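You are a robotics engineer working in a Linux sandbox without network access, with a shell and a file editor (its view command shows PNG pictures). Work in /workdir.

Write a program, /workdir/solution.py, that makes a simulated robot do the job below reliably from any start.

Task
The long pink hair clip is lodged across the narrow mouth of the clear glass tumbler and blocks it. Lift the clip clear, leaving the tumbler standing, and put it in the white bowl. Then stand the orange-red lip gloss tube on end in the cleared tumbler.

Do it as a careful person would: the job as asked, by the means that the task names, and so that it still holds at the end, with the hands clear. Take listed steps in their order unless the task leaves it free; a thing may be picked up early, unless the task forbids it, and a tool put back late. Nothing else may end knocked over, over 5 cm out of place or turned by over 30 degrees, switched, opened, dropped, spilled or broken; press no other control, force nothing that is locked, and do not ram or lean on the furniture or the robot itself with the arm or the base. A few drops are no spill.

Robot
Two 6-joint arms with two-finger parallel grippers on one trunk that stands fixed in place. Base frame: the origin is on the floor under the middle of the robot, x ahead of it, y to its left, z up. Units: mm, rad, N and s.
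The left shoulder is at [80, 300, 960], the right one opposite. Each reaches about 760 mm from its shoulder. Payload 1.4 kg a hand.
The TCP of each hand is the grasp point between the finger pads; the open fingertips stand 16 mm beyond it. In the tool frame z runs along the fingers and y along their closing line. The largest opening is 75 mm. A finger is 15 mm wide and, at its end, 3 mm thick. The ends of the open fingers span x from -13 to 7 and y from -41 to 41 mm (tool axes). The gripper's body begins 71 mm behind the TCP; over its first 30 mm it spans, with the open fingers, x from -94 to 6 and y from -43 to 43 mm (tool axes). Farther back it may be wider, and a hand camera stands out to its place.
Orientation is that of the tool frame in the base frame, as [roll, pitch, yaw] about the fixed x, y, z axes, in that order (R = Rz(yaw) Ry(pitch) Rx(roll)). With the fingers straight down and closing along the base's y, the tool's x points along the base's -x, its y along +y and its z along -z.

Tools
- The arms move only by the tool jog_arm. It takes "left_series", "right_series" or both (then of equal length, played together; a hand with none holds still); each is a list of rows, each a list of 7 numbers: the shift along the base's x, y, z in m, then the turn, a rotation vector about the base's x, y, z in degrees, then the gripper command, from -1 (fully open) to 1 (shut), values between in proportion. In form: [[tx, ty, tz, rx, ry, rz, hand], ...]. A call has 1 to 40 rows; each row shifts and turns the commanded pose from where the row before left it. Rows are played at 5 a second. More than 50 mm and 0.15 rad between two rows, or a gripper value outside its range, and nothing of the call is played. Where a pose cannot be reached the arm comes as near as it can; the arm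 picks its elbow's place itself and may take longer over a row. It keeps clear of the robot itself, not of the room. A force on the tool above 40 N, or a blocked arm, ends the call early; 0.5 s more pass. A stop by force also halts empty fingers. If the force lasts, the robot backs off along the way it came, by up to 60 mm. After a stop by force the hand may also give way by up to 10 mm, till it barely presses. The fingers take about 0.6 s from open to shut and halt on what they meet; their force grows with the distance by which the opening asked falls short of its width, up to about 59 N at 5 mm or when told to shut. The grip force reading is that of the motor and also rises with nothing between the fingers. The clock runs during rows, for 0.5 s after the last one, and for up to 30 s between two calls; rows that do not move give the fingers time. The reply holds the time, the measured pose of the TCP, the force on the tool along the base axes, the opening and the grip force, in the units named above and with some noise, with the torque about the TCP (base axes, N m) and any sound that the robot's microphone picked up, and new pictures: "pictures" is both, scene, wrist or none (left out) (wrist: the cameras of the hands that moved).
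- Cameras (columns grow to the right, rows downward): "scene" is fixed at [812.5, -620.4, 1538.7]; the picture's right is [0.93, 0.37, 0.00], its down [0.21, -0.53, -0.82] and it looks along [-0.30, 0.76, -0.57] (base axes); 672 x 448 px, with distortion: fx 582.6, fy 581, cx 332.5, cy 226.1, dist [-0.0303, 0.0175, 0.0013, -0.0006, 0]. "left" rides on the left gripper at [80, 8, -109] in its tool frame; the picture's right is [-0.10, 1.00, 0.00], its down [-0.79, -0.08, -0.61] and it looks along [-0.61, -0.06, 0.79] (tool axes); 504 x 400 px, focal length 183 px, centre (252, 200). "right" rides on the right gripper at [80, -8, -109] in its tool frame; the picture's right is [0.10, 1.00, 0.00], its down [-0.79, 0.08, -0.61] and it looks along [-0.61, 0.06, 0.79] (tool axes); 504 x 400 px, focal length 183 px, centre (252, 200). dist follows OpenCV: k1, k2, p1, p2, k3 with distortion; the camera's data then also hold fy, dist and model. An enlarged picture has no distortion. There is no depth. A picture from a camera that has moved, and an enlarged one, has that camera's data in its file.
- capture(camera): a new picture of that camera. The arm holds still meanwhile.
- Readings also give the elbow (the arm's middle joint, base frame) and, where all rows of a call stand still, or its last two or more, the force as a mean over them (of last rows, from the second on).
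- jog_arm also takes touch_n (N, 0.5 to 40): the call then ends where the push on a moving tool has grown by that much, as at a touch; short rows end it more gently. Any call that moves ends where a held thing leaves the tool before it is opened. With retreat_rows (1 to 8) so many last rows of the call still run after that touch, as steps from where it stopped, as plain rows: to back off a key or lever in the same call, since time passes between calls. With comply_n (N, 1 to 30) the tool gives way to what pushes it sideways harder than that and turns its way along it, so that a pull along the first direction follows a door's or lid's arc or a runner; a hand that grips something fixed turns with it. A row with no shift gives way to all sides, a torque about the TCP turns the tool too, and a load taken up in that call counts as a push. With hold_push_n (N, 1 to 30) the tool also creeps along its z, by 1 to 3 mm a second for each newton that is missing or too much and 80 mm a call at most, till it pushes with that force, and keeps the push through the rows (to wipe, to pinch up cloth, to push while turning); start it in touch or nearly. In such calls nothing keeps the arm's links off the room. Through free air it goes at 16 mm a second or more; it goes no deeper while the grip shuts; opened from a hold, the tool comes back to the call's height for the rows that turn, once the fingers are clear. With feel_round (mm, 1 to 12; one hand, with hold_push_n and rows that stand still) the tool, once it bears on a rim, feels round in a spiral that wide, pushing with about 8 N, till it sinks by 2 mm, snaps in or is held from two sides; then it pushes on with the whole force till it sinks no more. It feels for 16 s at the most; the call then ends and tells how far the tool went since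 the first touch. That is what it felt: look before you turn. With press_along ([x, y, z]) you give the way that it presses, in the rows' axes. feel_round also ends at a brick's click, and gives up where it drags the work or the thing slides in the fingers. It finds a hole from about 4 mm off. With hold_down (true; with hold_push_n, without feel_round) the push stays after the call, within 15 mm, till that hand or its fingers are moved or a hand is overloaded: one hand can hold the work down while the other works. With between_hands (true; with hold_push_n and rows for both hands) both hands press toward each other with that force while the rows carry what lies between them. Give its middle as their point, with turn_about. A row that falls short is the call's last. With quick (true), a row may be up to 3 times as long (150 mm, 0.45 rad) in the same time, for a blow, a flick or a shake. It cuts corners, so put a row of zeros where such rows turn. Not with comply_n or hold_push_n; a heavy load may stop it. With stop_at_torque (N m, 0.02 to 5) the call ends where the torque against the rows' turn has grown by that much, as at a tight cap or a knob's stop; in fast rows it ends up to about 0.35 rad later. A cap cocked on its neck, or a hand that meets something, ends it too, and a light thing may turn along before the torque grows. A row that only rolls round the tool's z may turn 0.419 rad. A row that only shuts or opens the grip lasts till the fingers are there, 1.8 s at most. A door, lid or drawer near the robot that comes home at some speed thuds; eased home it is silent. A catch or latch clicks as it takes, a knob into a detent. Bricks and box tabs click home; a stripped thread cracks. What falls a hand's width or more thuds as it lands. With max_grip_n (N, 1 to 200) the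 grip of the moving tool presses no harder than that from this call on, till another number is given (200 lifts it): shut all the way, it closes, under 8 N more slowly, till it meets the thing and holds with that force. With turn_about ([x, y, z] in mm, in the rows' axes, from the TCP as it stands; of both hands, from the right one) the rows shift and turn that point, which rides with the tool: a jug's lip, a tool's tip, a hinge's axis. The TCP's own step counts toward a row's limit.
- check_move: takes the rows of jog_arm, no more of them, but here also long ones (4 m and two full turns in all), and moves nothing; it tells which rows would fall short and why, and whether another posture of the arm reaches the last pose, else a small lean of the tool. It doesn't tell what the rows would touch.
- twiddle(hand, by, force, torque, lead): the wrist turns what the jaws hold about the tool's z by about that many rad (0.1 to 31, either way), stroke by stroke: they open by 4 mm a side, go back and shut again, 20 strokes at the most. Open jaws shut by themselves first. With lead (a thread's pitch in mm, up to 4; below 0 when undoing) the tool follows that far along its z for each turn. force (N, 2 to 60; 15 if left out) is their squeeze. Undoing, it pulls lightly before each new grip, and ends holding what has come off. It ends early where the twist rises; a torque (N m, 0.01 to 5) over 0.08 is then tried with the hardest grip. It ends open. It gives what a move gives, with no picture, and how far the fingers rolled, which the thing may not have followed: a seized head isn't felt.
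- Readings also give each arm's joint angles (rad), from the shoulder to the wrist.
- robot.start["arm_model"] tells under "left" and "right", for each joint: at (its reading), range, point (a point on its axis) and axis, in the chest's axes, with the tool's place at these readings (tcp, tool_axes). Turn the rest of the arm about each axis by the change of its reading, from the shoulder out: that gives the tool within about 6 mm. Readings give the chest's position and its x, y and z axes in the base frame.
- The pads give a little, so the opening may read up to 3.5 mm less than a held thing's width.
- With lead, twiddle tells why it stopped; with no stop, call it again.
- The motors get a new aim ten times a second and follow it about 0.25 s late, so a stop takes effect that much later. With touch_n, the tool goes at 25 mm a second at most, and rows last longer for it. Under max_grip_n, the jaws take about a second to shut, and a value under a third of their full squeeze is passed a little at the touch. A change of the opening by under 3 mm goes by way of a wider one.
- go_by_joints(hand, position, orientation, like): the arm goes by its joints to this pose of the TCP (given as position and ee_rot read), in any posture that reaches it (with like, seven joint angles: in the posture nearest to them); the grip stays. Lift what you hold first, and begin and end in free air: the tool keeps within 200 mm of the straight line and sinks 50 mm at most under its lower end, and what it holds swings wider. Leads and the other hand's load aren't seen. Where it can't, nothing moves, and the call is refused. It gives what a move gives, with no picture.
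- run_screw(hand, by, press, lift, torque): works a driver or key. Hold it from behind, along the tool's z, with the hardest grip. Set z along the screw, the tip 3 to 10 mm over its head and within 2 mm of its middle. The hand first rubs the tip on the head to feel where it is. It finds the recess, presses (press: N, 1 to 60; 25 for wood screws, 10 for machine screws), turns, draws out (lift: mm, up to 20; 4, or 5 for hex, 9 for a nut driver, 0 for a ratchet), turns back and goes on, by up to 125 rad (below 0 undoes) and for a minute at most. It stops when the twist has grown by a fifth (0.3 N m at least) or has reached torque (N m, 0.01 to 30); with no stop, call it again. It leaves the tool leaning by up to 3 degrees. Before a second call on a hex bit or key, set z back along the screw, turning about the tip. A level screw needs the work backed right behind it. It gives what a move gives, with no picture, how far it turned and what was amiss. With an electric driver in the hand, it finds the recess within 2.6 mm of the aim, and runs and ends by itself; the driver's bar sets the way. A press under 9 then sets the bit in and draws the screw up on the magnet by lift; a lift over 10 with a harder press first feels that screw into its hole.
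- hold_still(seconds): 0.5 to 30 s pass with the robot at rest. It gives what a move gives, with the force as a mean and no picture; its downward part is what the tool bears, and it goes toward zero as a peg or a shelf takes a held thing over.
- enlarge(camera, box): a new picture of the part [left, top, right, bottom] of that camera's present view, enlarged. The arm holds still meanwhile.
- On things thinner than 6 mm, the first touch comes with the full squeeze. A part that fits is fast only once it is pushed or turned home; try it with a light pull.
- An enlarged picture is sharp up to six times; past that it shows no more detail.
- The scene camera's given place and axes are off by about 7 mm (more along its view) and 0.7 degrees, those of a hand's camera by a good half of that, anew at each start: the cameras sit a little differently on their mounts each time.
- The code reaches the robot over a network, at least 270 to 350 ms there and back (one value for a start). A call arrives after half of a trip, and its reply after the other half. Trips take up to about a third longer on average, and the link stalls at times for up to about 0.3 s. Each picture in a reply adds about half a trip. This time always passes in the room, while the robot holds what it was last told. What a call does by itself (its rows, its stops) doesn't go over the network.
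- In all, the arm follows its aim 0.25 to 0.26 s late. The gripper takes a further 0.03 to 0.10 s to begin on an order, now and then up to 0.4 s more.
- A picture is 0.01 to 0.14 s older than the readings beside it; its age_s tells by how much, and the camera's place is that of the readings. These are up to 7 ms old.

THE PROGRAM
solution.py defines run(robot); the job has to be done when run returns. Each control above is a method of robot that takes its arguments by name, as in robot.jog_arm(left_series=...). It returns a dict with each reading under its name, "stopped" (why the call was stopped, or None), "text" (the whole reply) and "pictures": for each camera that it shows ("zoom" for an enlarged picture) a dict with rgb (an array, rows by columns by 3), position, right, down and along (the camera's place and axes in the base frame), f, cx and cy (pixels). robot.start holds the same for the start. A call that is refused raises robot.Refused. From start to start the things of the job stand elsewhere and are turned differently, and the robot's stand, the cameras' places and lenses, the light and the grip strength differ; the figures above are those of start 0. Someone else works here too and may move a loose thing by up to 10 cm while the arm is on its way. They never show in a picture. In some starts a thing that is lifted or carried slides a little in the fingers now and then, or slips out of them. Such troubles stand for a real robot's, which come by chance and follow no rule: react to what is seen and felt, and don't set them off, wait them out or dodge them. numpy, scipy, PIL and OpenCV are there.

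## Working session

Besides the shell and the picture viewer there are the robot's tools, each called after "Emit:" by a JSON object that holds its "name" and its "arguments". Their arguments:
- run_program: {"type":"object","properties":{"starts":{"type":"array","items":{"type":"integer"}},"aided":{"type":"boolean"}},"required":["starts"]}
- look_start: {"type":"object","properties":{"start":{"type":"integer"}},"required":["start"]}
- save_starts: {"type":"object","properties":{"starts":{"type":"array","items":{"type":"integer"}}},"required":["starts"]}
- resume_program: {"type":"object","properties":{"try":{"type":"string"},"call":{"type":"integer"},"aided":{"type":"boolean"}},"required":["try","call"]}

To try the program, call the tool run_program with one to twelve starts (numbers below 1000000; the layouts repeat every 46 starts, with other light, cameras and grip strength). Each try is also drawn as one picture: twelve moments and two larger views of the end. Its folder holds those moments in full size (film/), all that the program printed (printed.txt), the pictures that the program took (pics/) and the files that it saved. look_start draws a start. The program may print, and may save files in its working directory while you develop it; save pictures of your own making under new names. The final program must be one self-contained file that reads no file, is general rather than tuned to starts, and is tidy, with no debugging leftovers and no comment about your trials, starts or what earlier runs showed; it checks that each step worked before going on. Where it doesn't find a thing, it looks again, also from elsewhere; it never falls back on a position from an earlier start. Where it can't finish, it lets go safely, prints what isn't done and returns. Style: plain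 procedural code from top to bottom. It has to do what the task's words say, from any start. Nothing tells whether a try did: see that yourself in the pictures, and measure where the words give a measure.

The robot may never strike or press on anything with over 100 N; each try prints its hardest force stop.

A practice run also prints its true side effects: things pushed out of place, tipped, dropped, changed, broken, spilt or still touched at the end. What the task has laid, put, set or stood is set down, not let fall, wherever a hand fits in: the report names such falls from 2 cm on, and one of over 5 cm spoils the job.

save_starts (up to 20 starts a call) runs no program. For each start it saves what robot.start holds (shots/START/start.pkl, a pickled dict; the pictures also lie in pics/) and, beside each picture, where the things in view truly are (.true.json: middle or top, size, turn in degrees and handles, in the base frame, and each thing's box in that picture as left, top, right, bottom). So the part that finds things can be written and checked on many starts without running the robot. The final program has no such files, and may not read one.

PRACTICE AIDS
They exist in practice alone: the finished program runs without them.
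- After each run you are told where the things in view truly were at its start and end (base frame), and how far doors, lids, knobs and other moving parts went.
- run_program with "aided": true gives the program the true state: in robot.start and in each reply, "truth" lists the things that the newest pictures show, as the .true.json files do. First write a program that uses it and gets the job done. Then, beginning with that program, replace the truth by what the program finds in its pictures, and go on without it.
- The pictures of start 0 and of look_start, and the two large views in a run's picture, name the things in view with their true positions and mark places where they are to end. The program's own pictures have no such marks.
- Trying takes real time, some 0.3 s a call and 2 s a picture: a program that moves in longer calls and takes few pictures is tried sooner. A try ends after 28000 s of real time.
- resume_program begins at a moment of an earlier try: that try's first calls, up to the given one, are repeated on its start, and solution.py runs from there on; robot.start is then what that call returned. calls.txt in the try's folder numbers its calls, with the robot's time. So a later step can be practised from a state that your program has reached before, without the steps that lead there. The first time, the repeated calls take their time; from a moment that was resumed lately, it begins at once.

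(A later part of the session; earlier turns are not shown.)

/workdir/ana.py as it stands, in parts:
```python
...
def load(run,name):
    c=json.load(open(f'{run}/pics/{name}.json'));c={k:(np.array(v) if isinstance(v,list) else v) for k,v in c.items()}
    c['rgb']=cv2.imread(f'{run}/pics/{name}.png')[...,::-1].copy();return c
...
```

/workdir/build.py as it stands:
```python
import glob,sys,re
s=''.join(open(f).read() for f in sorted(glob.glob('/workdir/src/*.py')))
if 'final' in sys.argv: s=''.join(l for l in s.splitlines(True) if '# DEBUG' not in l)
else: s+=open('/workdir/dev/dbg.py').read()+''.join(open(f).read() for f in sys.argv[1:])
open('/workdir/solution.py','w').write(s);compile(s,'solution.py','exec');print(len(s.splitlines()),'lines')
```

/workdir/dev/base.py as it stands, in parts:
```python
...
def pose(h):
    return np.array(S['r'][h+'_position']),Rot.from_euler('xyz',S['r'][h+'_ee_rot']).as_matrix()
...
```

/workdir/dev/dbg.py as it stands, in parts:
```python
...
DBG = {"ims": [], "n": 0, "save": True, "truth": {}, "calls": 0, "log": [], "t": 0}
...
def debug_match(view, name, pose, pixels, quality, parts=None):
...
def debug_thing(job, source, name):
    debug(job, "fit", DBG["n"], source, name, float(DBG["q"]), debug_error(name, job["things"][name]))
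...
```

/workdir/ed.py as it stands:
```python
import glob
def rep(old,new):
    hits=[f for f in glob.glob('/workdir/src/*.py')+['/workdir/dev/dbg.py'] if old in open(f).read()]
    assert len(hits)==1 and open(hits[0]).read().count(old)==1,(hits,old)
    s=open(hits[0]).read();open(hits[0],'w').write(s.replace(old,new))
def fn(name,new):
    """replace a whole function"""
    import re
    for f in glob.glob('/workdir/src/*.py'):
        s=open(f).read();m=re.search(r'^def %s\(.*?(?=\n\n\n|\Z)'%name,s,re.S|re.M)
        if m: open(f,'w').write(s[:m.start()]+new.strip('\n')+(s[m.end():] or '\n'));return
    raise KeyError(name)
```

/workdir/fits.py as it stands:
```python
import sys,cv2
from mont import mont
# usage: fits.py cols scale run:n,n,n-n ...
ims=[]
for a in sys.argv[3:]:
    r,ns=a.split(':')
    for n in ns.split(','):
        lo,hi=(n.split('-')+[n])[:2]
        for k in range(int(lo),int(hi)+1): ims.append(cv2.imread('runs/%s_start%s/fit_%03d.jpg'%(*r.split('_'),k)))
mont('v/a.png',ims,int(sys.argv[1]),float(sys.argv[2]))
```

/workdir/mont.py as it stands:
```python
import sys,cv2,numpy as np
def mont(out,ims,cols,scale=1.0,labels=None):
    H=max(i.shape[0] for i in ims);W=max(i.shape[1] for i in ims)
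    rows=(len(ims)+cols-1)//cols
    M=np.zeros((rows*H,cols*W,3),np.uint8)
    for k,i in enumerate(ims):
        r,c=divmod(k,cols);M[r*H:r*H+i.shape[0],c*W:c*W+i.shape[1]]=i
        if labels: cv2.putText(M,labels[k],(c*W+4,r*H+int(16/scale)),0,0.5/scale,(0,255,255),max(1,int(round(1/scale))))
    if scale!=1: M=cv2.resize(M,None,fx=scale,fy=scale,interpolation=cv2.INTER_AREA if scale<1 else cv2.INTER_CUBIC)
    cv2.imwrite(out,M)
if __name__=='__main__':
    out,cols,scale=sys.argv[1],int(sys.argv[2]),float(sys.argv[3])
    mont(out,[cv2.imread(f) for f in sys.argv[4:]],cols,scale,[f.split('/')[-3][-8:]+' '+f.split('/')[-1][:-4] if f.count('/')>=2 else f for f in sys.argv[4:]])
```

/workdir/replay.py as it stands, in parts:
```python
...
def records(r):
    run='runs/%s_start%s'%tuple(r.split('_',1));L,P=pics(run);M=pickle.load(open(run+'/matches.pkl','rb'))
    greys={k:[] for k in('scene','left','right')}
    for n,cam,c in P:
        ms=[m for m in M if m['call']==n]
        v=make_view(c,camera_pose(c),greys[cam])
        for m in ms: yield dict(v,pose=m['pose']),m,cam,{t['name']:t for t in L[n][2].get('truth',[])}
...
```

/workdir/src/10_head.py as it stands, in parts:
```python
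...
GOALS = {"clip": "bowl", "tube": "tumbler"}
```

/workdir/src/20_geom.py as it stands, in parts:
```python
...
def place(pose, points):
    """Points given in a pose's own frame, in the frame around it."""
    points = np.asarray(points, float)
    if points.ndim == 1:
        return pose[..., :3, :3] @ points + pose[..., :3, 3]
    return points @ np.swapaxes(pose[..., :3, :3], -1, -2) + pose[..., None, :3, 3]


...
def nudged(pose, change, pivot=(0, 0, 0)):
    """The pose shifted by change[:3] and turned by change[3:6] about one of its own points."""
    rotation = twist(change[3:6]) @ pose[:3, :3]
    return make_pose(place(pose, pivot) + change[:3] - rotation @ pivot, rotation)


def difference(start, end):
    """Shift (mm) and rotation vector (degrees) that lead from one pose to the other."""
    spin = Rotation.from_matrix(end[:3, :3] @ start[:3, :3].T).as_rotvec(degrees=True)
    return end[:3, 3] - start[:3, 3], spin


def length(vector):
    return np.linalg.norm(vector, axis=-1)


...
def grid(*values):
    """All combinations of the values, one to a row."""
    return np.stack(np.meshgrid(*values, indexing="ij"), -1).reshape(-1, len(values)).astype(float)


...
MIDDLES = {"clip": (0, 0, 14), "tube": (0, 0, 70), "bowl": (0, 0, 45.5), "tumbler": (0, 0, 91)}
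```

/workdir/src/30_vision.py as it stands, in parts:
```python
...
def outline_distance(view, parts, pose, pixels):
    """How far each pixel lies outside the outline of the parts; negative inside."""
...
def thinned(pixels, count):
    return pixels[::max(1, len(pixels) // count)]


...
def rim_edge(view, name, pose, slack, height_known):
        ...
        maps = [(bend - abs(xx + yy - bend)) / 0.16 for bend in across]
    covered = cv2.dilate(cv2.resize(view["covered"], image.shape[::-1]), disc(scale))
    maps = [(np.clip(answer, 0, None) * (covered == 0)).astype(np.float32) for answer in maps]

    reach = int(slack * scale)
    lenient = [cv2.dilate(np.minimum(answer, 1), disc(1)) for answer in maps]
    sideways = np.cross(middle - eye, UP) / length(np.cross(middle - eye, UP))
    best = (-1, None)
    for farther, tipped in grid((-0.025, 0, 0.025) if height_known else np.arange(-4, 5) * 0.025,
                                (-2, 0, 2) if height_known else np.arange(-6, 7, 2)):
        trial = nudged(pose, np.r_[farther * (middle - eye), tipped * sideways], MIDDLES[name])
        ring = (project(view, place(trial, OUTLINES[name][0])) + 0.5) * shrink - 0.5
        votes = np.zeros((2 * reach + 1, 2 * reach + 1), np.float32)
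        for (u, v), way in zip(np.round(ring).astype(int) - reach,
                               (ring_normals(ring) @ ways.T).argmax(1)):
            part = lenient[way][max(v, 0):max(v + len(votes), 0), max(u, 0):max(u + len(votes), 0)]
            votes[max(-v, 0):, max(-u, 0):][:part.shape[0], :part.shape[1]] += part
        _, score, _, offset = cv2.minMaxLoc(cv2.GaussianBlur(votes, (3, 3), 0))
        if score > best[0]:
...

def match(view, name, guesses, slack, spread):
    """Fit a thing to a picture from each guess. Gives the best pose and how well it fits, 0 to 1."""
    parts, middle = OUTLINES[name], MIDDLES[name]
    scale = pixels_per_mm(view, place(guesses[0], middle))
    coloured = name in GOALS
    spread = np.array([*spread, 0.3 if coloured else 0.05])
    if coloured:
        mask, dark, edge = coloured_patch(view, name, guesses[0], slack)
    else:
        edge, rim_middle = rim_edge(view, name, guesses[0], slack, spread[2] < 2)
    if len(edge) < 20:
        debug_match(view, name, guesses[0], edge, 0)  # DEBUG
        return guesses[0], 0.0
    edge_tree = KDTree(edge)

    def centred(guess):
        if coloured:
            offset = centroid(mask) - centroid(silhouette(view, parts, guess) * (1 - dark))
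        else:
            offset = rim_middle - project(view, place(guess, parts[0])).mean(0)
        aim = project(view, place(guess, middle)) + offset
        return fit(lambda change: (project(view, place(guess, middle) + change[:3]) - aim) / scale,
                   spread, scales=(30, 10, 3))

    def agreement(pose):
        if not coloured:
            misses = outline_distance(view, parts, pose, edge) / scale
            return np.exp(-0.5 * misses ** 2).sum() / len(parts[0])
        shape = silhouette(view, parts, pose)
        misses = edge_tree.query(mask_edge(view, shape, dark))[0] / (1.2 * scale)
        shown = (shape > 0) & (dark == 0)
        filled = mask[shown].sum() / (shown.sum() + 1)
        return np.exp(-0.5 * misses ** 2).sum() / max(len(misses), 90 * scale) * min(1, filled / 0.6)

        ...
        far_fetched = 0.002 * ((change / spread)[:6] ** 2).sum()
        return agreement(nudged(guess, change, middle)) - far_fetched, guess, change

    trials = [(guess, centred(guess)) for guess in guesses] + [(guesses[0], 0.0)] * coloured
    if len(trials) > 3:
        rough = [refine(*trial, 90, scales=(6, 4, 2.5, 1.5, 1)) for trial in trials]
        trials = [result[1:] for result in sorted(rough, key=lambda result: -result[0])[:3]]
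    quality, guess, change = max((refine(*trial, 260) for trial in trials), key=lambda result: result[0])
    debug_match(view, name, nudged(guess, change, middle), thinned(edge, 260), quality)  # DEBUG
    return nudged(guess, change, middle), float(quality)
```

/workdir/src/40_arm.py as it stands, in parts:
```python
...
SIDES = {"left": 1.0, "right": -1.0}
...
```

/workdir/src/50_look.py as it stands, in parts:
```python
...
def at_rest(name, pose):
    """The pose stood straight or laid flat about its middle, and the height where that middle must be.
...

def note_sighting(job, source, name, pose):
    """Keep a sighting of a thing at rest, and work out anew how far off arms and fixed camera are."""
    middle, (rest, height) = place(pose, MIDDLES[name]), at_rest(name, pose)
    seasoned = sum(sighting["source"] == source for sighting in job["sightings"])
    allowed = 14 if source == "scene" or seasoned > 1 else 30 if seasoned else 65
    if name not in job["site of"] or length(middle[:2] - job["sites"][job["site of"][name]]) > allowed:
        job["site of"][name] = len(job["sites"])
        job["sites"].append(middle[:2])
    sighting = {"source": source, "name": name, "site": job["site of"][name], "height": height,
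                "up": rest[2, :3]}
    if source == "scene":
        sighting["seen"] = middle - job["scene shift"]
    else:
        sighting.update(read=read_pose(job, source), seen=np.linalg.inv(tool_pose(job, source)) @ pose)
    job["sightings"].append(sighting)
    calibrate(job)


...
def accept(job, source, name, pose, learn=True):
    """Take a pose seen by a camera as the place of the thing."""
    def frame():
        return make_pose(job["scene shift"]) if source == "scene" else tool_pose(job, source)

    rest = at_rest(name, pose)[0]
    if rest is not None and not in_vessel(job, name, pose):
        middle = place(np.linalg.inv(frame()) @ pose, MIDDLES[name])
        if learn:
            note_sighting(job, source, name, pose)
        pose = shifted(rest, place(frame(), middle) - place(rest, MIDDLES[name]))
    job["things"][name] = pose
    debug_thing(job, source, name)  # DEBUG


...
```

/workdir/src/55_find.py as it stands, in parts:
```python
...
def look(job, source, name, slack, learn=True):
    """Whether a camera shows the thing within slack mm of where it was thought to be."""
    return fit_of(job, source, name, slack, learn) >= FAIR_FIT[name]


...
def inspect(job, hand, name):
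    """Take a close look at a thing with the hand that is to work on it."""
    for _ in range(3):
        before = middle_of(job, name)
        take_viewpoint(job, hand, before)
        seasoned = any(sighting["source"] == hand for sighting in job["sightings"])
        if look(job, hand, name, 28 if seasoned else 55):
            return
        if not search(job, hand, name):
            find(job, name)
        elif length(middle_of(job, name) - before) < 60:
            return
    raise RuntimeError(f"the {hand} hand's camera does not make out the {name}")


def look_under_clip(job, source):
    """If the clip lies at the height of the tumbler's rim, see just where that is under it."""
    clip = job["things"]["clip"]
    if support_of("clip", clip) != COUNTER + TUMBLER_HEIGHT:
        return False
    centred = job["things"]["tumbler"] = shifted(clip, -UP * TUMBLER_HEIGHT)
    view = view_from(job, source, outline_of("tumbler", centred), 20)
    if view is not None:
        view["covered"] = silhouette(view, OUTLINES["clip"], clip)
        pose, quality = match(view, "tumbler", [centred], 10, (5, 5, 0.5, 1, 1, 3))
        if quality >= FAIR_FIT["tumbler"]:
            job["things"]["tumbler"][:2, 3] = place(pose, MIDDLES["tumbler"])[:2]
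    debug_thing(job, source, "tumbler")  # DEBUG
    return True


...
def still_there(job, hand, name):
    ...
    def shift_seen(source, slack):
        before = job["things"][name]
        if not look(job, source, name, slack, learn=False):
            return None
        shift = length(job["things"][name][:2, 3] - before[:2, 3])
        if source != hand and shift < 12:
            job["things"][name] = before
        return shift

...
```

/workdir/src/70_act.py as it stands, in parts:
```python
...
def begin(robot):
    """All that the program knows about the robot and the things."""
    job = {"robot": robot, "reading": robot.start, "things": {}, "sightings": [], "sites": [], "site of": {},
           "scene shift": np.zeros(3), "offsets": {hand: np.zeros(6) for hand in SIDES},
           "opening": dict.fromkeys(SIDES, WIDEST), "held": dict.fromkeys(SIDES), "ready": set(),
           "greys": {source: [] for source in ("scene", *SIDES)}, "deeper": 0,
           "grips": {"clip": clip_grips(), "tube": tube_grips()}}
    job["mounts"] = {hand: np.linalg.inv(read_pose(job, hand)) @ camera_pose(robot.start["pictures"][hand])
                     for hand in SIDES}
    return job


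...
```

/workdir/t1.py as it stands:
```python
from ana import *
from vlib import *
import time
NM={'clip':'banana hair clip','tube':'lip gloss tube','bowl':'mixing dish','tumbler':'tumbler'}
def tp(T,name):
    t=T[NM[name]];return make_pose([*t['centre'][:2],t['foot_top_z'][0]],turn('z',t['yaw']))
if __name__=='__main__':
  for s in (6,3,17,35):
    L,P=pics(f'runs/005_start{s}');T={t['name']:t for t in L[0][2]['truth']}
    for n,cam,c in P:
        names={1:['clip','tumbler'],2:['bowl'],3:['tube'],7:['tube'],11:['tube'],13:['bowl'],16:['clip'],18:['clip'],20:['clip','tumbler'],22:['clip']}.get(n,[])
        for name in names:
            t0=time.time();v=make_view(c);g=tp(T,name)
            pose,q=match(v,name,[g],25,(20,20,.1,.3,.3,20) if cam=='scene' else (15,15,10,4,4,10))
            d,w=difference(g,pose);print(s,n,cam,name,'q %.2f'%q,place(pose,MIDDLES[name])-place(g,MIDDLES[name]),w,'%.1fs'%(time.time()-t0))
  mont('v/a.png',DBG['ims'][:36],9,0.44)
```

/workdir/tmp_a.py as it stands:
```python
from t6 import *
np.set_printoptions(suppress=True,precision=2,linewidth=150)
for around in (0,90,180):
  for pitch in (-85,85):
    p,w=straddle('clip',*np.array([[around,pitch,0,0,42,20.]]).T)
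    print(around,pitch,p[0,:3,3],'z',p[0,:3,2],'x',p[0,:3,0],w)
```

```bash
cd /workdir && cut -c1-110 runs/015_start30/debug.txt | grep -E "fit|PLAN" | sed -n '5,44p'; python3 fits.py 5 0.55 015_26:1,2,61,63,68 015_30:1,8,55,57,61
```

```text
[8 5s]    poor fit 6 clip 0.49
[8 5s]    poor fit 7 clip 0.54
[8 5s]    poor fit 8 clip 0.46
[8 5s] fit 8 scene clip 0.46 at [663. 318. 921.] lean 0.0 err [-5.5 42.2 -0.7] true tilt 0 foot 912.0 dyaw 1
[9 5s] fit 9 scene tumbler 0.34 at [669. 316. 866.] lean 0.0 err [-3.8 37.6 -0.2] true tilt 0 foot 820.0
[9 5s] PLAN clip left bowl 5.63 open 44 [-0.  0.  7.] tilt 45 side 0 bend 43 | tilt 57 side 0 bend 43 [686.  8
[13 19s] fit 11 left bowl 0.56 at [663.  92. 842.] lean 0.0 err [-18.6  31.4  -1. ] true tilt 0 foot 820.0
[15 22s] fit 12 left clip 0.59 at [658. 289. 920.] lean 0.0 err [-9.7 12.7 -1.6] true tilt 0 foot 912.0 dyaw -
[16 22s] fit 13 left tumbler 0.41 at [664. 290. 865.] lean 0.0 err [-9.  12.  -1.1] true tilt 0 foot 820.0
[16 22s] PLAN clip left bowl 4.66 open 41 [ 0. -0.  6.] tilt 38 side -15 bend 34 | tilt 47 side 0 bend 34 [675
[18 27s] fit 14 left clip 0.88 at [665. 283. 918.] lean 0.0 err [-2.7  7.4 -3.7] true tilt 0 foot 912.0 dyaw -
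[24 35s] fit 15 left clip 0.73 at [670. 277. 918.] lean 0.0 err [ 1.8  1.3 -3.7] true tilt 0 foot 912.0 dyaw -
[32 45s]    poor fit 17 clip 0.31
[32 45s]    poor fit 18 clip 0.52
[32 45s]    poor fit 19 clip 0.32
[32 45s]    poor fit 20 clip 0.40
[36 52s]    poor fit 24 bowl 0.44
[37 52s] fit 25 scene bowl 0.52 at [668.  91. 843.] lean 0.0 err [-13.8  29.7   0. ] true tilt 0 foot 820.0
[39 54s]    poor fit 26 clip 0.23
[39 54s]    poor fit 27 clip 0.47
[55 74s] fit 31 left bowl 0.59 at [679.  83. 842.] lean 0.0 err [-21.4  25.1  -1.2] true tilt 0 foot 820.0
[57 74s] PLAN tube right None 3.53 open 53 [ 1.  1. 84.] tilt 65 side 0 bend 41 | tilt 65 side 0 bend 49 [624.
[62 88s] fit 33 right tube 0.90 at [734. -98. 850.] lean 0.0 err [-5.6 22.3  0.4] true tilt 0 foot 820.0
[63 88s] PLAN tube right None 3.67 open 54 [ 1.  0. 84.] tilt 70 side -0 bend 39 | tilt 70 side -0 bend 73 [62
[65 93s] fit 34 right tube 0.96 at [ 732. -104.  850.] lean 0.0 err [-8.2 16.4 -0.4] true tilt 0 foot 820.0
[73 104s] fit 35 right tube 0.94 at [ 730. -109.  850.] lean 0.0 err [-9.7 11.5 -0.2] true tilt 0 foot 820.0
[103 143s] fit 46 right tube 0.97 at [629. -32. 848.] lean 0.0 err [-9.2 19.7 -1.8] true tilt 0 foot 820.0
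[103 143s] PLAN tube left tumbler 0.25 open 52 [ 1. -2. 84.] tilt 55 side 0 bend 41 | tilt 55 side 0 bend 60 [
[106 151s] fit 47 left tumbler 0.84 at [673. 280. 863.] lean 0.0 err [ 0.1  1.5 -2.5] true tilt 0 foot 820.0
[108 156s] fit 48 left tube 0.91 at [646. -50. 846.] lean 0.0 err [ 8.3  1.6 -3.5] true tilt 0 foot 820.0
[108 156s] PLAN tube left tumbler 0.42 open 52 [ 1. -2. 84.] tilt 60 side 0 bend 38 | tilt 60 side 0 bend 65 [
[110 159s] fit 49 left tube 0.92 at [651. -54. 848.] lean 0.0 err [12.9 -1.8 -2.3] true tilt 0 foot 820.0
[115 166s] fit 50 left tube 0.89 at [651. -55. 849.] lean 0.0 err [13.5 -3.  -0.9] true tilt 0 foot 820.0
[125 183s]    poor fit 55 tumbler 0.28
[126 183s] fit 56 scene tumbler 0.50 at [663. 303. 866.] lean 0.0 err [-10.1  24.9   0. ] true tilt 0 foot 820
[128 188s] fit 57 left tumbler 0.36 at [678. 275. 866.] lean 0.0 err [ 5.  -2.6 -0.1] true tilt 0 foot 820.0
[132 194s]    poor fit 61 tumbler 0.00
[133 194s]    poor fit 62 tumbler 0.30
[134 194s] fit 63 scene tumbler 0.43 at [664. 302. 866.] lean 0.0 err [-8.8 24.4  0. ] true tilt 0 foot 820.0
[136 198s] fit 64 left tumbler 0.37 at [680. 275. 867.] lean 0.0 err [ 6.6 -3.   0.9] true tilt 0 foot 820.0
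```

View /workdir/v/a.png

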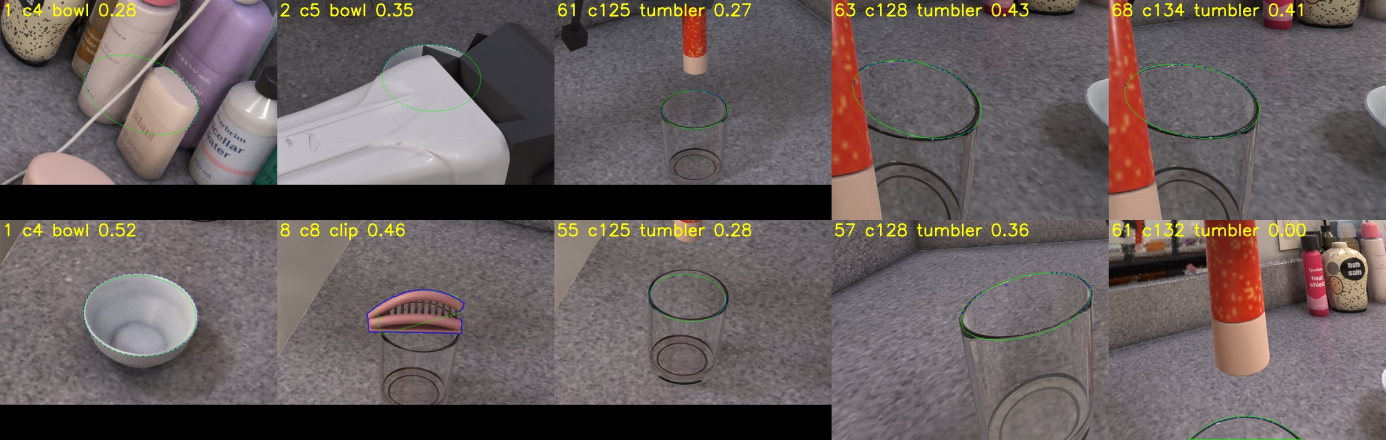

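```bash
cd /workdir && python3 fits.py 3 0.9 015_30:1,3,11,12,24,31; python3 - <<'EOF'
import pickle,numpy as np
for s in (30,31):
    L=pickle.load(open('runs/015_start%d/log.pkl'%s,'rb'))
    for t in L[0][3]['truth'][:4]: print(s,t['name'],t.get('size'),t['foot_top_z'])
import json,glob
for s in (30,31):
  for f in sorted(glob.glob('runs/015_start%d/pics/*.json'%s))[:5]:
    j=json.load(open(f));print(f[-20:],{k:j[k] for k in j if k in('f','fy','cx','cy','dist','model','position')})
EOF
```

```text
30 banana hair clip [22.0, 92.0, 19.0] [912.0, 931.0]
30 mixing dish [104.0, 101.0, 46.0] [820.0, 866.0]
30 lip gloss tube [27.0, 27.0, 60.0] [820.0, 880.0]
30 tumbler [80.0, 78.0, 92.0] [820.0, 912.0]
31 banana hair clip [22.0, 92.0, 19.0] [912.0, 931.0]
31 mixing dish [104.0, 101.0, 46.0] [820.0, 866.0]
31 lip gloss tube [27.0, 27.0, 60.0] [820.0, 880.0]
31 tumbler [80.0, 78.0, 92.0] [820.0, 912.0]
0/pics/000_left.json {'position': [315.2, 309.5, 998.3], 'f': 183.4, 'cx': 252.0, 'cy': 200.0}
/pics/000_right.json {'position': [318.5, -309.3, 992.8], 'f': 183.4, 'cx': 252.0, 'cy': 200.0}
/pics/000_scene.json {'position': [946.0, -802.9, 1819.9], 'f': 582.6, 'cx': 332.5, 'cy': 226.1, 'fy': 581.0, 'dist': [-0.0303, 0.0175, 0.0013, -0.0006, 0], 'model': 'radial'}
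/pics/004_scene.json {'position': [946.0, -802.9, 1819.9], 'f': 582.6, 'cx': 332.5, 'cy': 226.1, 'fy': 581.0, 'dist': [-0.0303, 0.0175, 0.0013, -0.0006, 0], 'model': 'radial'}
0/pics/005_zoom.json {'position': [946.0, -802.9, 1819.9], 'f': 3482.2, 'cx': 63.6, 'cy': -85.9}
1/pics/000_left.json {'position': [226.0, 307.6, 993.6], 'f': 183.4, 'cx': 252.0, 'cy': 200.0}
/pics/000_right.json {'position': [317.4, -306.0, 992.7], 'f': 183.4, 'cx': 252.0, 'cy': 200.0}
/pics/000_scene.json {'position': [786.3, -460.6, 1615.8], 'f': 500.6, 'cx': 332.5, 'cy': 226.1, 'fy': 499.1, 'dist': [-0.0303, 0.0175, 0.0013, -0.0006, 0], 'model': 'radial'}
/pics/004_scene.json {'position': [786.3, -460.6, 1615.8], 'f': 500.6, 'cx': 332.5, 'cy': 226.1, 'fy': 499.1, 'dist': [-0.0303, 0.0175, 0.0013, -0.0006, 0], 'model': 'radial'}
1/pics/005_zoom.json {'position': [786.3, -460.6, 1615.8], 'f': 2494.7, 'cx': 125.9, 'cy': -96.3}
```

View /workdir/v/a.png

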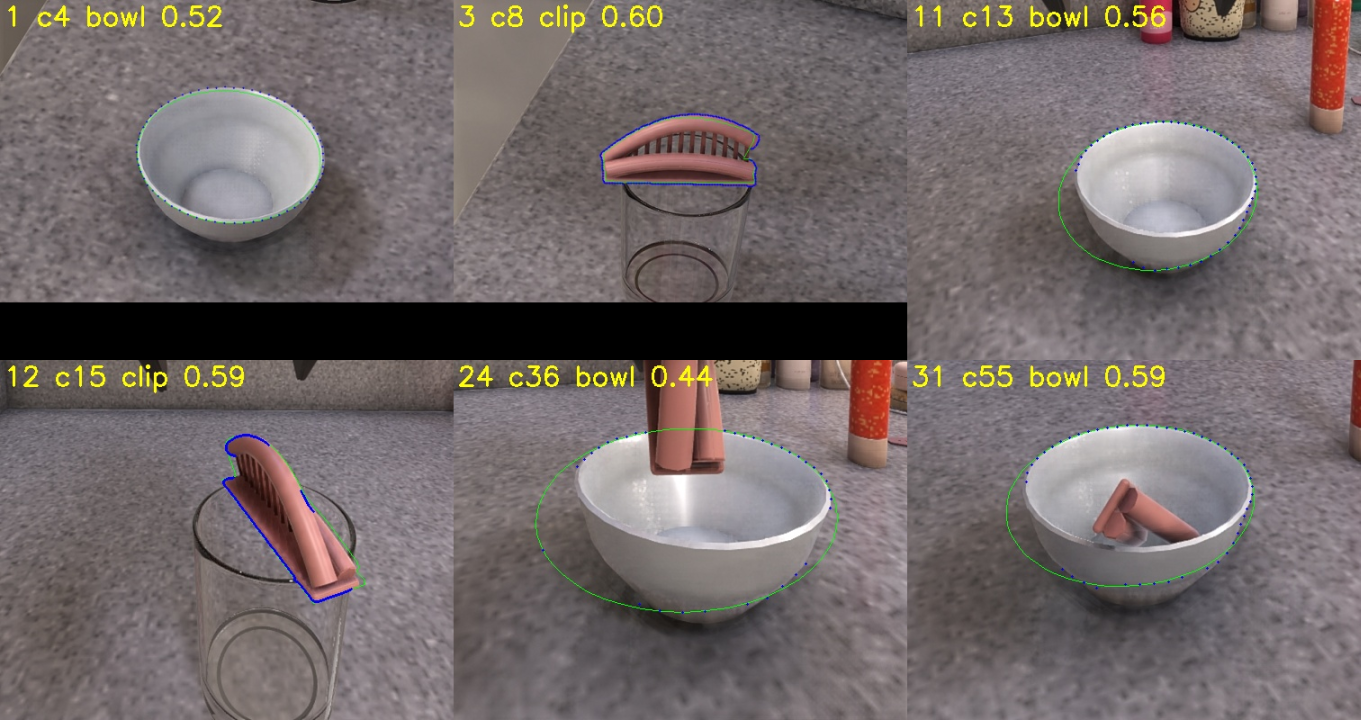

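```bash
cd /workdir && ls *.py && cat > /tmp/e.py <<'EOF'
from ed import *
rep('''    for farther, tipped in grid((-0.025, 0, 0.025) if height_known else np.arange(-4, 5) * 0.025,
                                (-2, 0, 2) if height_known else np.arange(-6, 7, 2)):
''','''    depths = 2 if height_known else int(np.clip(60 * slack / length(middle - eye), 4, 12))
    for farther, tipped in grid(np.arange(-depths, depths + 1) * 0.025,
                                (-2, 0, 2) if height_known else np.arange(-8, 9, 2)):
''')
rep('''            misses = outline_distance(view, parts, pose, edge) / scale
''','''            misses = outline_distance(view, parts, pose, edge) / tolerance
''')
rep('''[0] / (1.2 * scale)
''','''[0] / (1.2 * tolerance)
''')
rep('''    edge_tree = KDTree(edge)
''','''    edge_tree = KDTree(edge)
    tolerance = scale * max(1, length(guesses[0][:3, 3] - view["pose"][:3, 3]) / 950)
''')
rep('''    seasoned = sum(sighting["source"] == source for sighting in job["sightings"])
    allowed = 14 if source == "scene" or seasoned > 1 else 30 if seasoned else 65
    if name not in job["site of"] or length(middle[:2] - job["sites"][job["site of"][name]]) > allowed:
''','''    site = job["site of"].get(name)
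    if site is None or length(middle[:2] - job["sites"][site]) > leeway(job, source, name):
''')
rep('''def note_sighting(job, source, name, pose):
''','''def leeway(job, source, name):
    """How far off a camera may show an unmoved thing: the less, the more it has seen along with others."""
    sites = {each: {sighting["site"] for sighting in job["sightings"] if sighting["source"] == each}
             for each in ("scene", *SIDES)}
    shared = [len(seen & sites[source]) for seen in sites.values() if job["site of"].get(name) in seen]
    return (70, 30, 16)[min(max(shared, default=0), 2)]


def note_sighting(job, source, name, pose):
''')
rep('''        seasoned = any(sighting["source"] == hand for sighting in job["sightings"])
        if look(job, hand, name, 28 if seasoned else 55):
''','''        if look(job, hand, name, np.clip(leeway(job, hand, name), 28, 55)):
''')
rep('''    rest = at_rest(name, pose)[0]
''','''    if source == "scene":
        job["scene spots"][name] = (pose[:3, 3] - job["scene shift"])[:2]
    rest = at_rest(name, pose)[0]
''')
rep('''            job["things"]["tumbler"][:2, 3] = place(pose, MIDDLES["tumbler"])[:2]
    debug_thing(job, source, "tumbler")  # DEBUG
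''','''            accept(job, source, "tumbler", pose, learn=False)
''')
rep('''        before = job["things"][name]
        if not look(job, source, name, slack, learn=False):
            return None
        shift = length(job["things"][name][:2, 3] - before[:2, 3])
''','''        before, earlier = job["things"][name], job["scene spots"].get(name, np.inf)
        if not look(job, source, name, slack, learn=False):
            return None
        shift = length(job["things"][name][:2, 3] - before[:2, 3])
        if source == "scene":
            shift = min(shift, 2 * length(job["scene spots"][name] - earlier))
''')
rep('''"site of": {},
           "scene shift": np.zeros(3), "offsets": {hand: np.zeros(6) for hand in SIDES},
''','''"site of": {},
           "scene spots": {}, "scene shift": np.zeros(3), "offsets": {hand: np.zeros(6) for hand in SIDES},
''')
EOF
python3 /tmp/e.py && python3 build.py && head -50 replay.py 2>/dev/null
```

```text
ana.py
build.py
ed.py
errfit.py
fits.py
kin.py
mont.py
reach.py
replay.py
solution.py
steps.py
t1.py
t10.py
t2.py
t3.py
t4.py
t5.py
t6.py
t7.py
t8.py
t9.py
tab.py
tmp_a.py
tr.py
vlib.py
wt.py
wt2.py
wt3.py
1715 lines
from t1 import *
import sys
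def records(r):
    run='runs/%s_start%s'%tuple(r.split('_',1));L,P=pics(run);M=pickle.load(open(run+'/matches.pkl','rb'))
    greys={k:[] for k in('scene','left','right')}
    for n,cam,c in P:
        ms=[m for m in M if m['call']==n]
        v=make_view(c,camera_pose(c),greys[cam])
        for m in ms: yield dict(v,pose=m['pose']),m,cam,{t['name']:t for t in L[n][2].get('truth',[])}
if __name__=='__main__':
    keep=[]
    for r in sys.argv[2:]:
        o=r+': '
        for v,m,cam,T in records(r):
            if m['name'] not in sys.argv[1] or m['n']>45: continue
            pose,q=match(v,m['name'],m['guesses'],m['slack'],m['spread'])
            d=length(place(pose,MIDDLES[m['name']])-place(m['out'][0],MIDDLES[m['name']]))
            o+='%d%s%s %d>%d%s| '%(m['n'],m['name'][0],cam[0],100*m['out'][1],100*q,' d%.0f '%d if d>3 else '')
            if q<0.72 or d>5: keep.append(DBG['ims'][-1])
        print(o)
    mont('v/a.png',keep[:48],8,0.45)
```

```bash
cd /workdir && rm tmp_a.py && cat > replay2.py <<'EOF'
from replay import *
for r in sys.argv[2:]:
    o=r+': '
    for v,m,cam,T in records(r):
        if m['name'] not in sys.argv[1]: continue
        t0=time.time();pose,q=match(v,m['name'],m['guesses'],m['slack'],m['spread']);dt=time.time()-t0
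        d=length(place(pose,MIDDLES[m['name']])-place(m['out'][0],MIDDLES[m['name']]))
        if (d>3 or abs(q-m['out'][1])>0.06) and max(q,m['out'][1])>0.28 and m['slack']!=10: o+='%d%s%s %d>%d%s| '%(m['n'],m['name'][0],cam[0],100*m['out'][1],100*q,' d%.0f '%d if d>3 else '')
        if dt>1.5:o+='(%.1fs)'%dt
    print(o)
EOF
python3 replay2.py bowl,tumbler 015_30 015_26 015_31 015_33 015_34 012_57 012_60 012_63 012_64 012_65 012_66 012_67 012_68 012_69 012_71 012_72 012_74
```

```text
015_30: 1bs 52>65| 11bl 55>69 d29 | 24bl 43>42 d7 | 25bs 52>67| 31bl 58>59 d3 | 56ts 49>66| 63ts 42>68| 
015_26: 63tl 42>55 d12 | 68tl 40>56 d9 | 73tl 51>69 d6 | 78tl 50>60 d13 | 83tl 46>56 d4 | 88tl 64>60 d15 | 
015_31: 34ts 66>73| 
015_33: 
015_34: 39ts 73>81| 
012_57: 51ts 67>74| 
012_60: 
012_63: 
012_64: 
012_65: 
012_66: 
012_67: 
012_68: 
012_69: 
012_71: 
012_72: 
012_74: 
```

```bash
cd /workdir && cat > replay3.py <<'EOF'
from replay import *
keep=[]
for a in sys.argv[1:]:
    r,ns=a.split(':');ns=list(map(int,ns.split(',')))
    for v,m,cam,T in records(r):
        if m['n'] not in ns: continue
        name=m['name'];pose,q=match(v,name,m['guesses'],m['slack'],m['spread']);keep.append(DBG['ims'][-1])
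        t=T.get(NM[name]);mid=lambda p:place(p,MIDDLES[name])
        print(r,m['n'],name,'%.2f'%q,'slack',m['slack'],'dist %.0f'%length(mid(m['guesses'][0])-v['pose'][:3,3]),'chg',mid(pose)-mid(m['guesses'][0]),'tip',difference(m['guesses'][0],pose)[1],'err',t and mid(pose)-mid(tp(T,name)))
mont('v/a.png',keep,4,0.66)
EOF
python3 replay3.py 015_30:11,24,31,57 015_26:63,68,78,88
```

```text
015_30 11 bowl 0.69 slack 55 dist 272 chg [  9.7  -22.31 -15.99] tip [2.84 0.3  3.91] err [  6.45   7.   -15.28]
015_30 24 bowl 0.43 slack 14 dist 142 chg [ 13.35 -10.11   3.51] tip [ 2.05  2.66 -0.21] err [-3.05 17.54  2.47]
015_30 31 bowl 0.60 slack 28 dist 272 chg [19.71 -8.35 -1.14] tip [ 0.28 -3.28  4.09] err [-14.69  22.31  -2.18]
015_30 57 tumbler 0.36 slack 28 dist 208 chg [ 14.97 -26.12   1.11] tip [ 2.45 -0.33  8.16] err [ 4.9  -1.26  1.11]
015_26 63 tumbler 0.55 slack 28 dist 223 chg [ 30.82  13.34 -12.67] tip [ 3.1  -5.23  4.37] err [ 14.3   -7.41 -12.68]
015_26 68 tumbler 0.56 slack 28 dist 212 chg [20.87 20.48 -5.08] tip [ 0.64 -2.46  5.  ] err [ 4.56  0.37 -5.1 ]
015_26 78 tumbler 0.60 slack 28 dist 210 chg [25.31 14.88 -9.2 ] tip [ 0.22 -3.97  1.53] err [ 9.21 -5.68 -9.21]
015_26 88 tumbler 0.61 slack 28 dist 211 chg [24.31 12.82 -8.71] tip [ 0.74 -4.16  0.32] err [ 7.8  -7.85 -8.73]
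```

View /workdir/v/a.png

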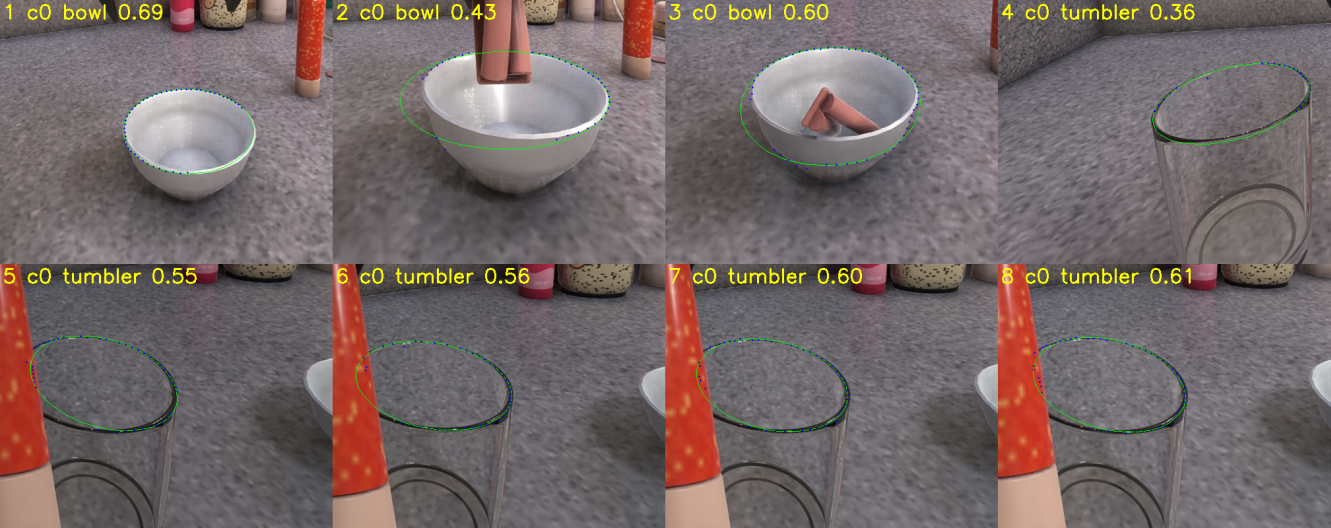

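```bash
cd /workdir && cat > /tmp/e.py <<'EOF'
from ed import *
rep('''    debug_match(view, name, nudged(guess, change, middle), thinned(edge, 260), quality)  # DEBUG
    return nudged(guess, change, middle), float(quality)
''','''    debug_match(view, name, nudged(guess, change, middle), thinned(edge, 260), quality)  # DEBUG
    return nudged(guess, change, middle), float(quality)


def match(view, name, guesses, slack, spread):
    """Like match_once, but a rim that fits only in part is sought again from there."""
    pose, quality = match_once(view, name, guesses, slack, spread)
    while name not in GOALS and spread[2] >= 2 and 0.25 < quality < 0.85:
        again = match_once(view, name, [pose], min(slack, 28), spread)
        if again[1] < quality + 0.04:
            break
        pose, quality = again
    DBG["q"] = quality  # DEBUG
    return pose, quality
''')
rep('''def match(view, name, guesses, slack, spread):
    """Fit a thing''','''def match_once(view, name, guesses, slack, spread):
    """Fit a thing''')
EOF
python3 /tmp/e.py && python3 build.py && python3 replay3.py 015_30:11,24,31,57 015_26:63,68,78,88;  python3 replay2.py bowl,tumbler 015_31 015_33 015_34 012_57 012_60 012_63 012_64 012_65 012_66 012_67 012_68 012_69 012_71 012_72 012_74
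```

```text
1727 lines
015_30 11 bowl 0.96 slack 55 dist 272 chg [  5.51 -21.45 -13.08] tip [3.64 0.64 2.52] err [  2.26   7.86 -12.38]
015_30 24 bowl 0.82 slack 14 dist 142 chg [ 23.75 -21.85  -2.57] tip [ 4.07  0.26 -1.89] err [ 7.35  5.81 -3.61]
015_30 31 bowl 0.92 slack 28 dist 272 chg [ 36.44 -17.96  -7.73] tip [ 4.51 -0.28  8.88] err [ 2.04 12.69 -8.77]
015_30 57 tumbler 0.77 slack 28 dist 208 chg [ 14.76 -26.44   1.65] tip [ 2.15  0.95 12.14] err [ 4.69 -1.58  1.66]
015_26 63 tumbler 0.66 slack 28 dist 223 chg [ 34.48  11.36 -15.75] tip [ 1.92 -5.99  2.28] err [ 17.96  -9.39 -15.76]
015_26 68 tumbler 0.56 slack 28 dist 212 chg [20.87 20.48 -5.08] tip [ 0.64 -2.46  5.  ] err [ 4.56  0.37 -5.1 ]
015_26 78 tumbler 0.69 slack 28 dist 210 chg [14.69 23.46 -1.06] tip [-0.58 -0.71  2.91] err [-1.41  2.9  -1.08]
015_26 88 tumbler 0.61 slack 28 dist 211 chg [24.31 12.82 -8.71] tip [ 0.74 -4.16  0.32] err [ 7.8  -7.85 -8.73]
015_31: 34ts 66>73| 
015_33: 
015_34: 39ts 73>81| 
012_57: 51ts 67>74| 
012_60: 
012_63: 
012_64: 
012_65: 
012_66: 
012_67: 
012_68: 6bl 75>96| 
012_69: 
012_71: 
012_72: 
012_74: 
```

```bash
cd /workdir && cut -c1-190 runs/015_start17/debug.txt | grep -A70 DROPPED | grep -E "PLAN|closed|held|before|] down|released|release cost"; echo; cut -c1-190 runs/015_start18/debug.txt | grep -A90 DROPPED | grep -E "PLAN|closed|held|before|] down|released|release cost"
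```

```text
[43 70s] released 24 at [507. 152. 989.] lean 3.5 err [-100.7  -15.2  159.3] true tilt 112 foot 814.0 dyaw -16
[54 87s] PLAN clip left bowl 11.12 open 63 [14. -1. 19.] tilt 30 side 13 bend 34 | tilt 56 side 0 bend 36 [740. 199. 858.] [ 59. -31.]
[58 94s] PLAN clip left bowl 10.80 open 63 [14. -1. 19.] tilt 30 side 13 bend 34 | tilt 56 side 0 bend 36 [740. 197. 858.] [ 59. -31.]
[71 114s] before closing 38 at [599. 155. 829.] lean 107.0 err [ -9.2 -11.7  -0.8] true tilt 112 foot 814.0 dyaw -3 off goal [-0.6 -0.5  1.6] [ 0.1  0.  -0.3]
[72 117s] closed 37.90 21.40
[77 123s] held 41 0.27 w 37.90 moved [0. 0. 0.] [0. 0. 0.] at [598. 156. 861.] lean 107.1 err [-12.3 -14.1   1.1] true tilt 112 foot 844.0 dyaw -21
[77 123s] release cost 4.95
[82 132s] released 42 at [724. 189. 971.] lean 89.6 err [-83.  -62.3 141.5] true tilt 0 foot 820.0 dyaw -68

[84 123s] released 35 at [670. -95. 932.] lean 22.9 err [-22.8  13.6  81.8] true tilt 0 foot 820.0
[98 143s] PLAN tube right None 3.38 open 54 [ 2.  0. 84.] tilt 55 side -0 bend 38 | tilt 55 side -0 bend 70 [592. -80. 820.] [0. 0.]
[104 156s] PLAN tube right None 3.45 open 54 [ 2.  0. 84.] tilt 60 side -0 bend 47 | tilt 60 side -0 bend 76 [592. -80. 820.] [0. 0.]
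[116 173s] before closing 45 at [ 706. -111.  851.] lean 0.0 err [13.1 -2.   1. ] true tilt 0 foot 820.0 off goal [ 0.3 -0.2 -2.1] [0.1 0.1 0. ]
[117 176s] closed 25.70 25.70
[121 181s] held 48 0.97 w 25.70 moved [-1.2 -0.6 -0.5] [0. 0. 0.] at [ 706. -112.  889.] lean 0.1 err [13.1 -2.3  3.1] true tilt 1 foot 856.0
[121 181s] release cost 3.20
[124 186s] held 51 0.98 w 25.70 moved [ 0.1  0.1 -0.3] [0. 0. 0.] at [594. -78. 923.] lean 1.6 err [10.4 -1.2  1.8] true tilt 1 foot 891.0
[125 186s] held 52 0.69 w 25.70 moved [0. 0. 0.] [0. 0. 0.] at [594. -78. 923.] lean 1.6 err [10.4 -1.2  1.8] true tilt 1 foot 891.0
[125 186s] release cost 3.20
[136 199s] down 53 at [595. -79. 851.] lean 0.7 err [9.8 1.6 1.3] true tilt 2 foot 820.0 off goal [2.2 0.4 1.3] [ 0.3 -0.7 -0.1]
[139 202s] released 54 at [595. -79. 851.] lean 0.7 err [8.8 2.6 1.3] true tilt 0 foot 820.0
[145 211s] PLAN tube left tumbler 0.25 open 54 [ 0. -2. 84.] tilt 55 side 0 bend 41 | tilt 55 side 0 bend 74 [631. 258. 832.] [0. 0.]
[150 224s] PLAN tube left tumbler 0.25 open 54 [ 0. -2. 84.] tilt 55 side 0 bend 41 | tilt 55 side 0 bend 75 [631. 255. 831.] [0. 0.]
[161 237s] before closing 60 at [595. -83. 850.] lean 0.0 err [ 9.4 -0.1  0.4] true tilt 0 foot 820.0 off goal [ 0.8 -0.1  0.2] [-0.3 -0.2 -0.2]
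[162 240s] closed 25.40 27.10
[167 246s] held 63 0.98 w 25.30 moved [ 0.1 -0.   0.4] [0. 0. 0.] at [595. -83. 882.] lean 0.2 err [ 8.9 -1.3  1.5] true tilt 1 foot 851.0
[167 246s] release cost 0.79
[171 253s] held 67 0.96 w 25.30 moved [-0.4 -0.3  0.2] [0. 0. 0.] at [ 631.  252. 1010.] lean 1.5 err [ 8.5  1.7 -2.5] true tilt 2 foot 982.0
[172 253s] held 68 0.95 w 25.30 moved [ 0.  -0.1 -0.1] [ 0.4  0.7 -0.6] at [ 631.  251. 1010.] lean 1.0 err [ 7.6  1.4 -2.5] true tilt 2 foot 982.0
[172 253s] release cost 0.92
[183 267s] down 69 at [633. 255. 860.] lean 0.4 err [ 7.4  1.3 -2.1] true tilt 1 foot 832.0 off goal [ 1.7  0.2 -0.7] [-0.1 -0.4 -0. ]
[186 270s] released 70 at [633. 255. 860.] lean 0.4 err [ 7.4  1.3 -2.1] true tilt 0 foot 832.0
```

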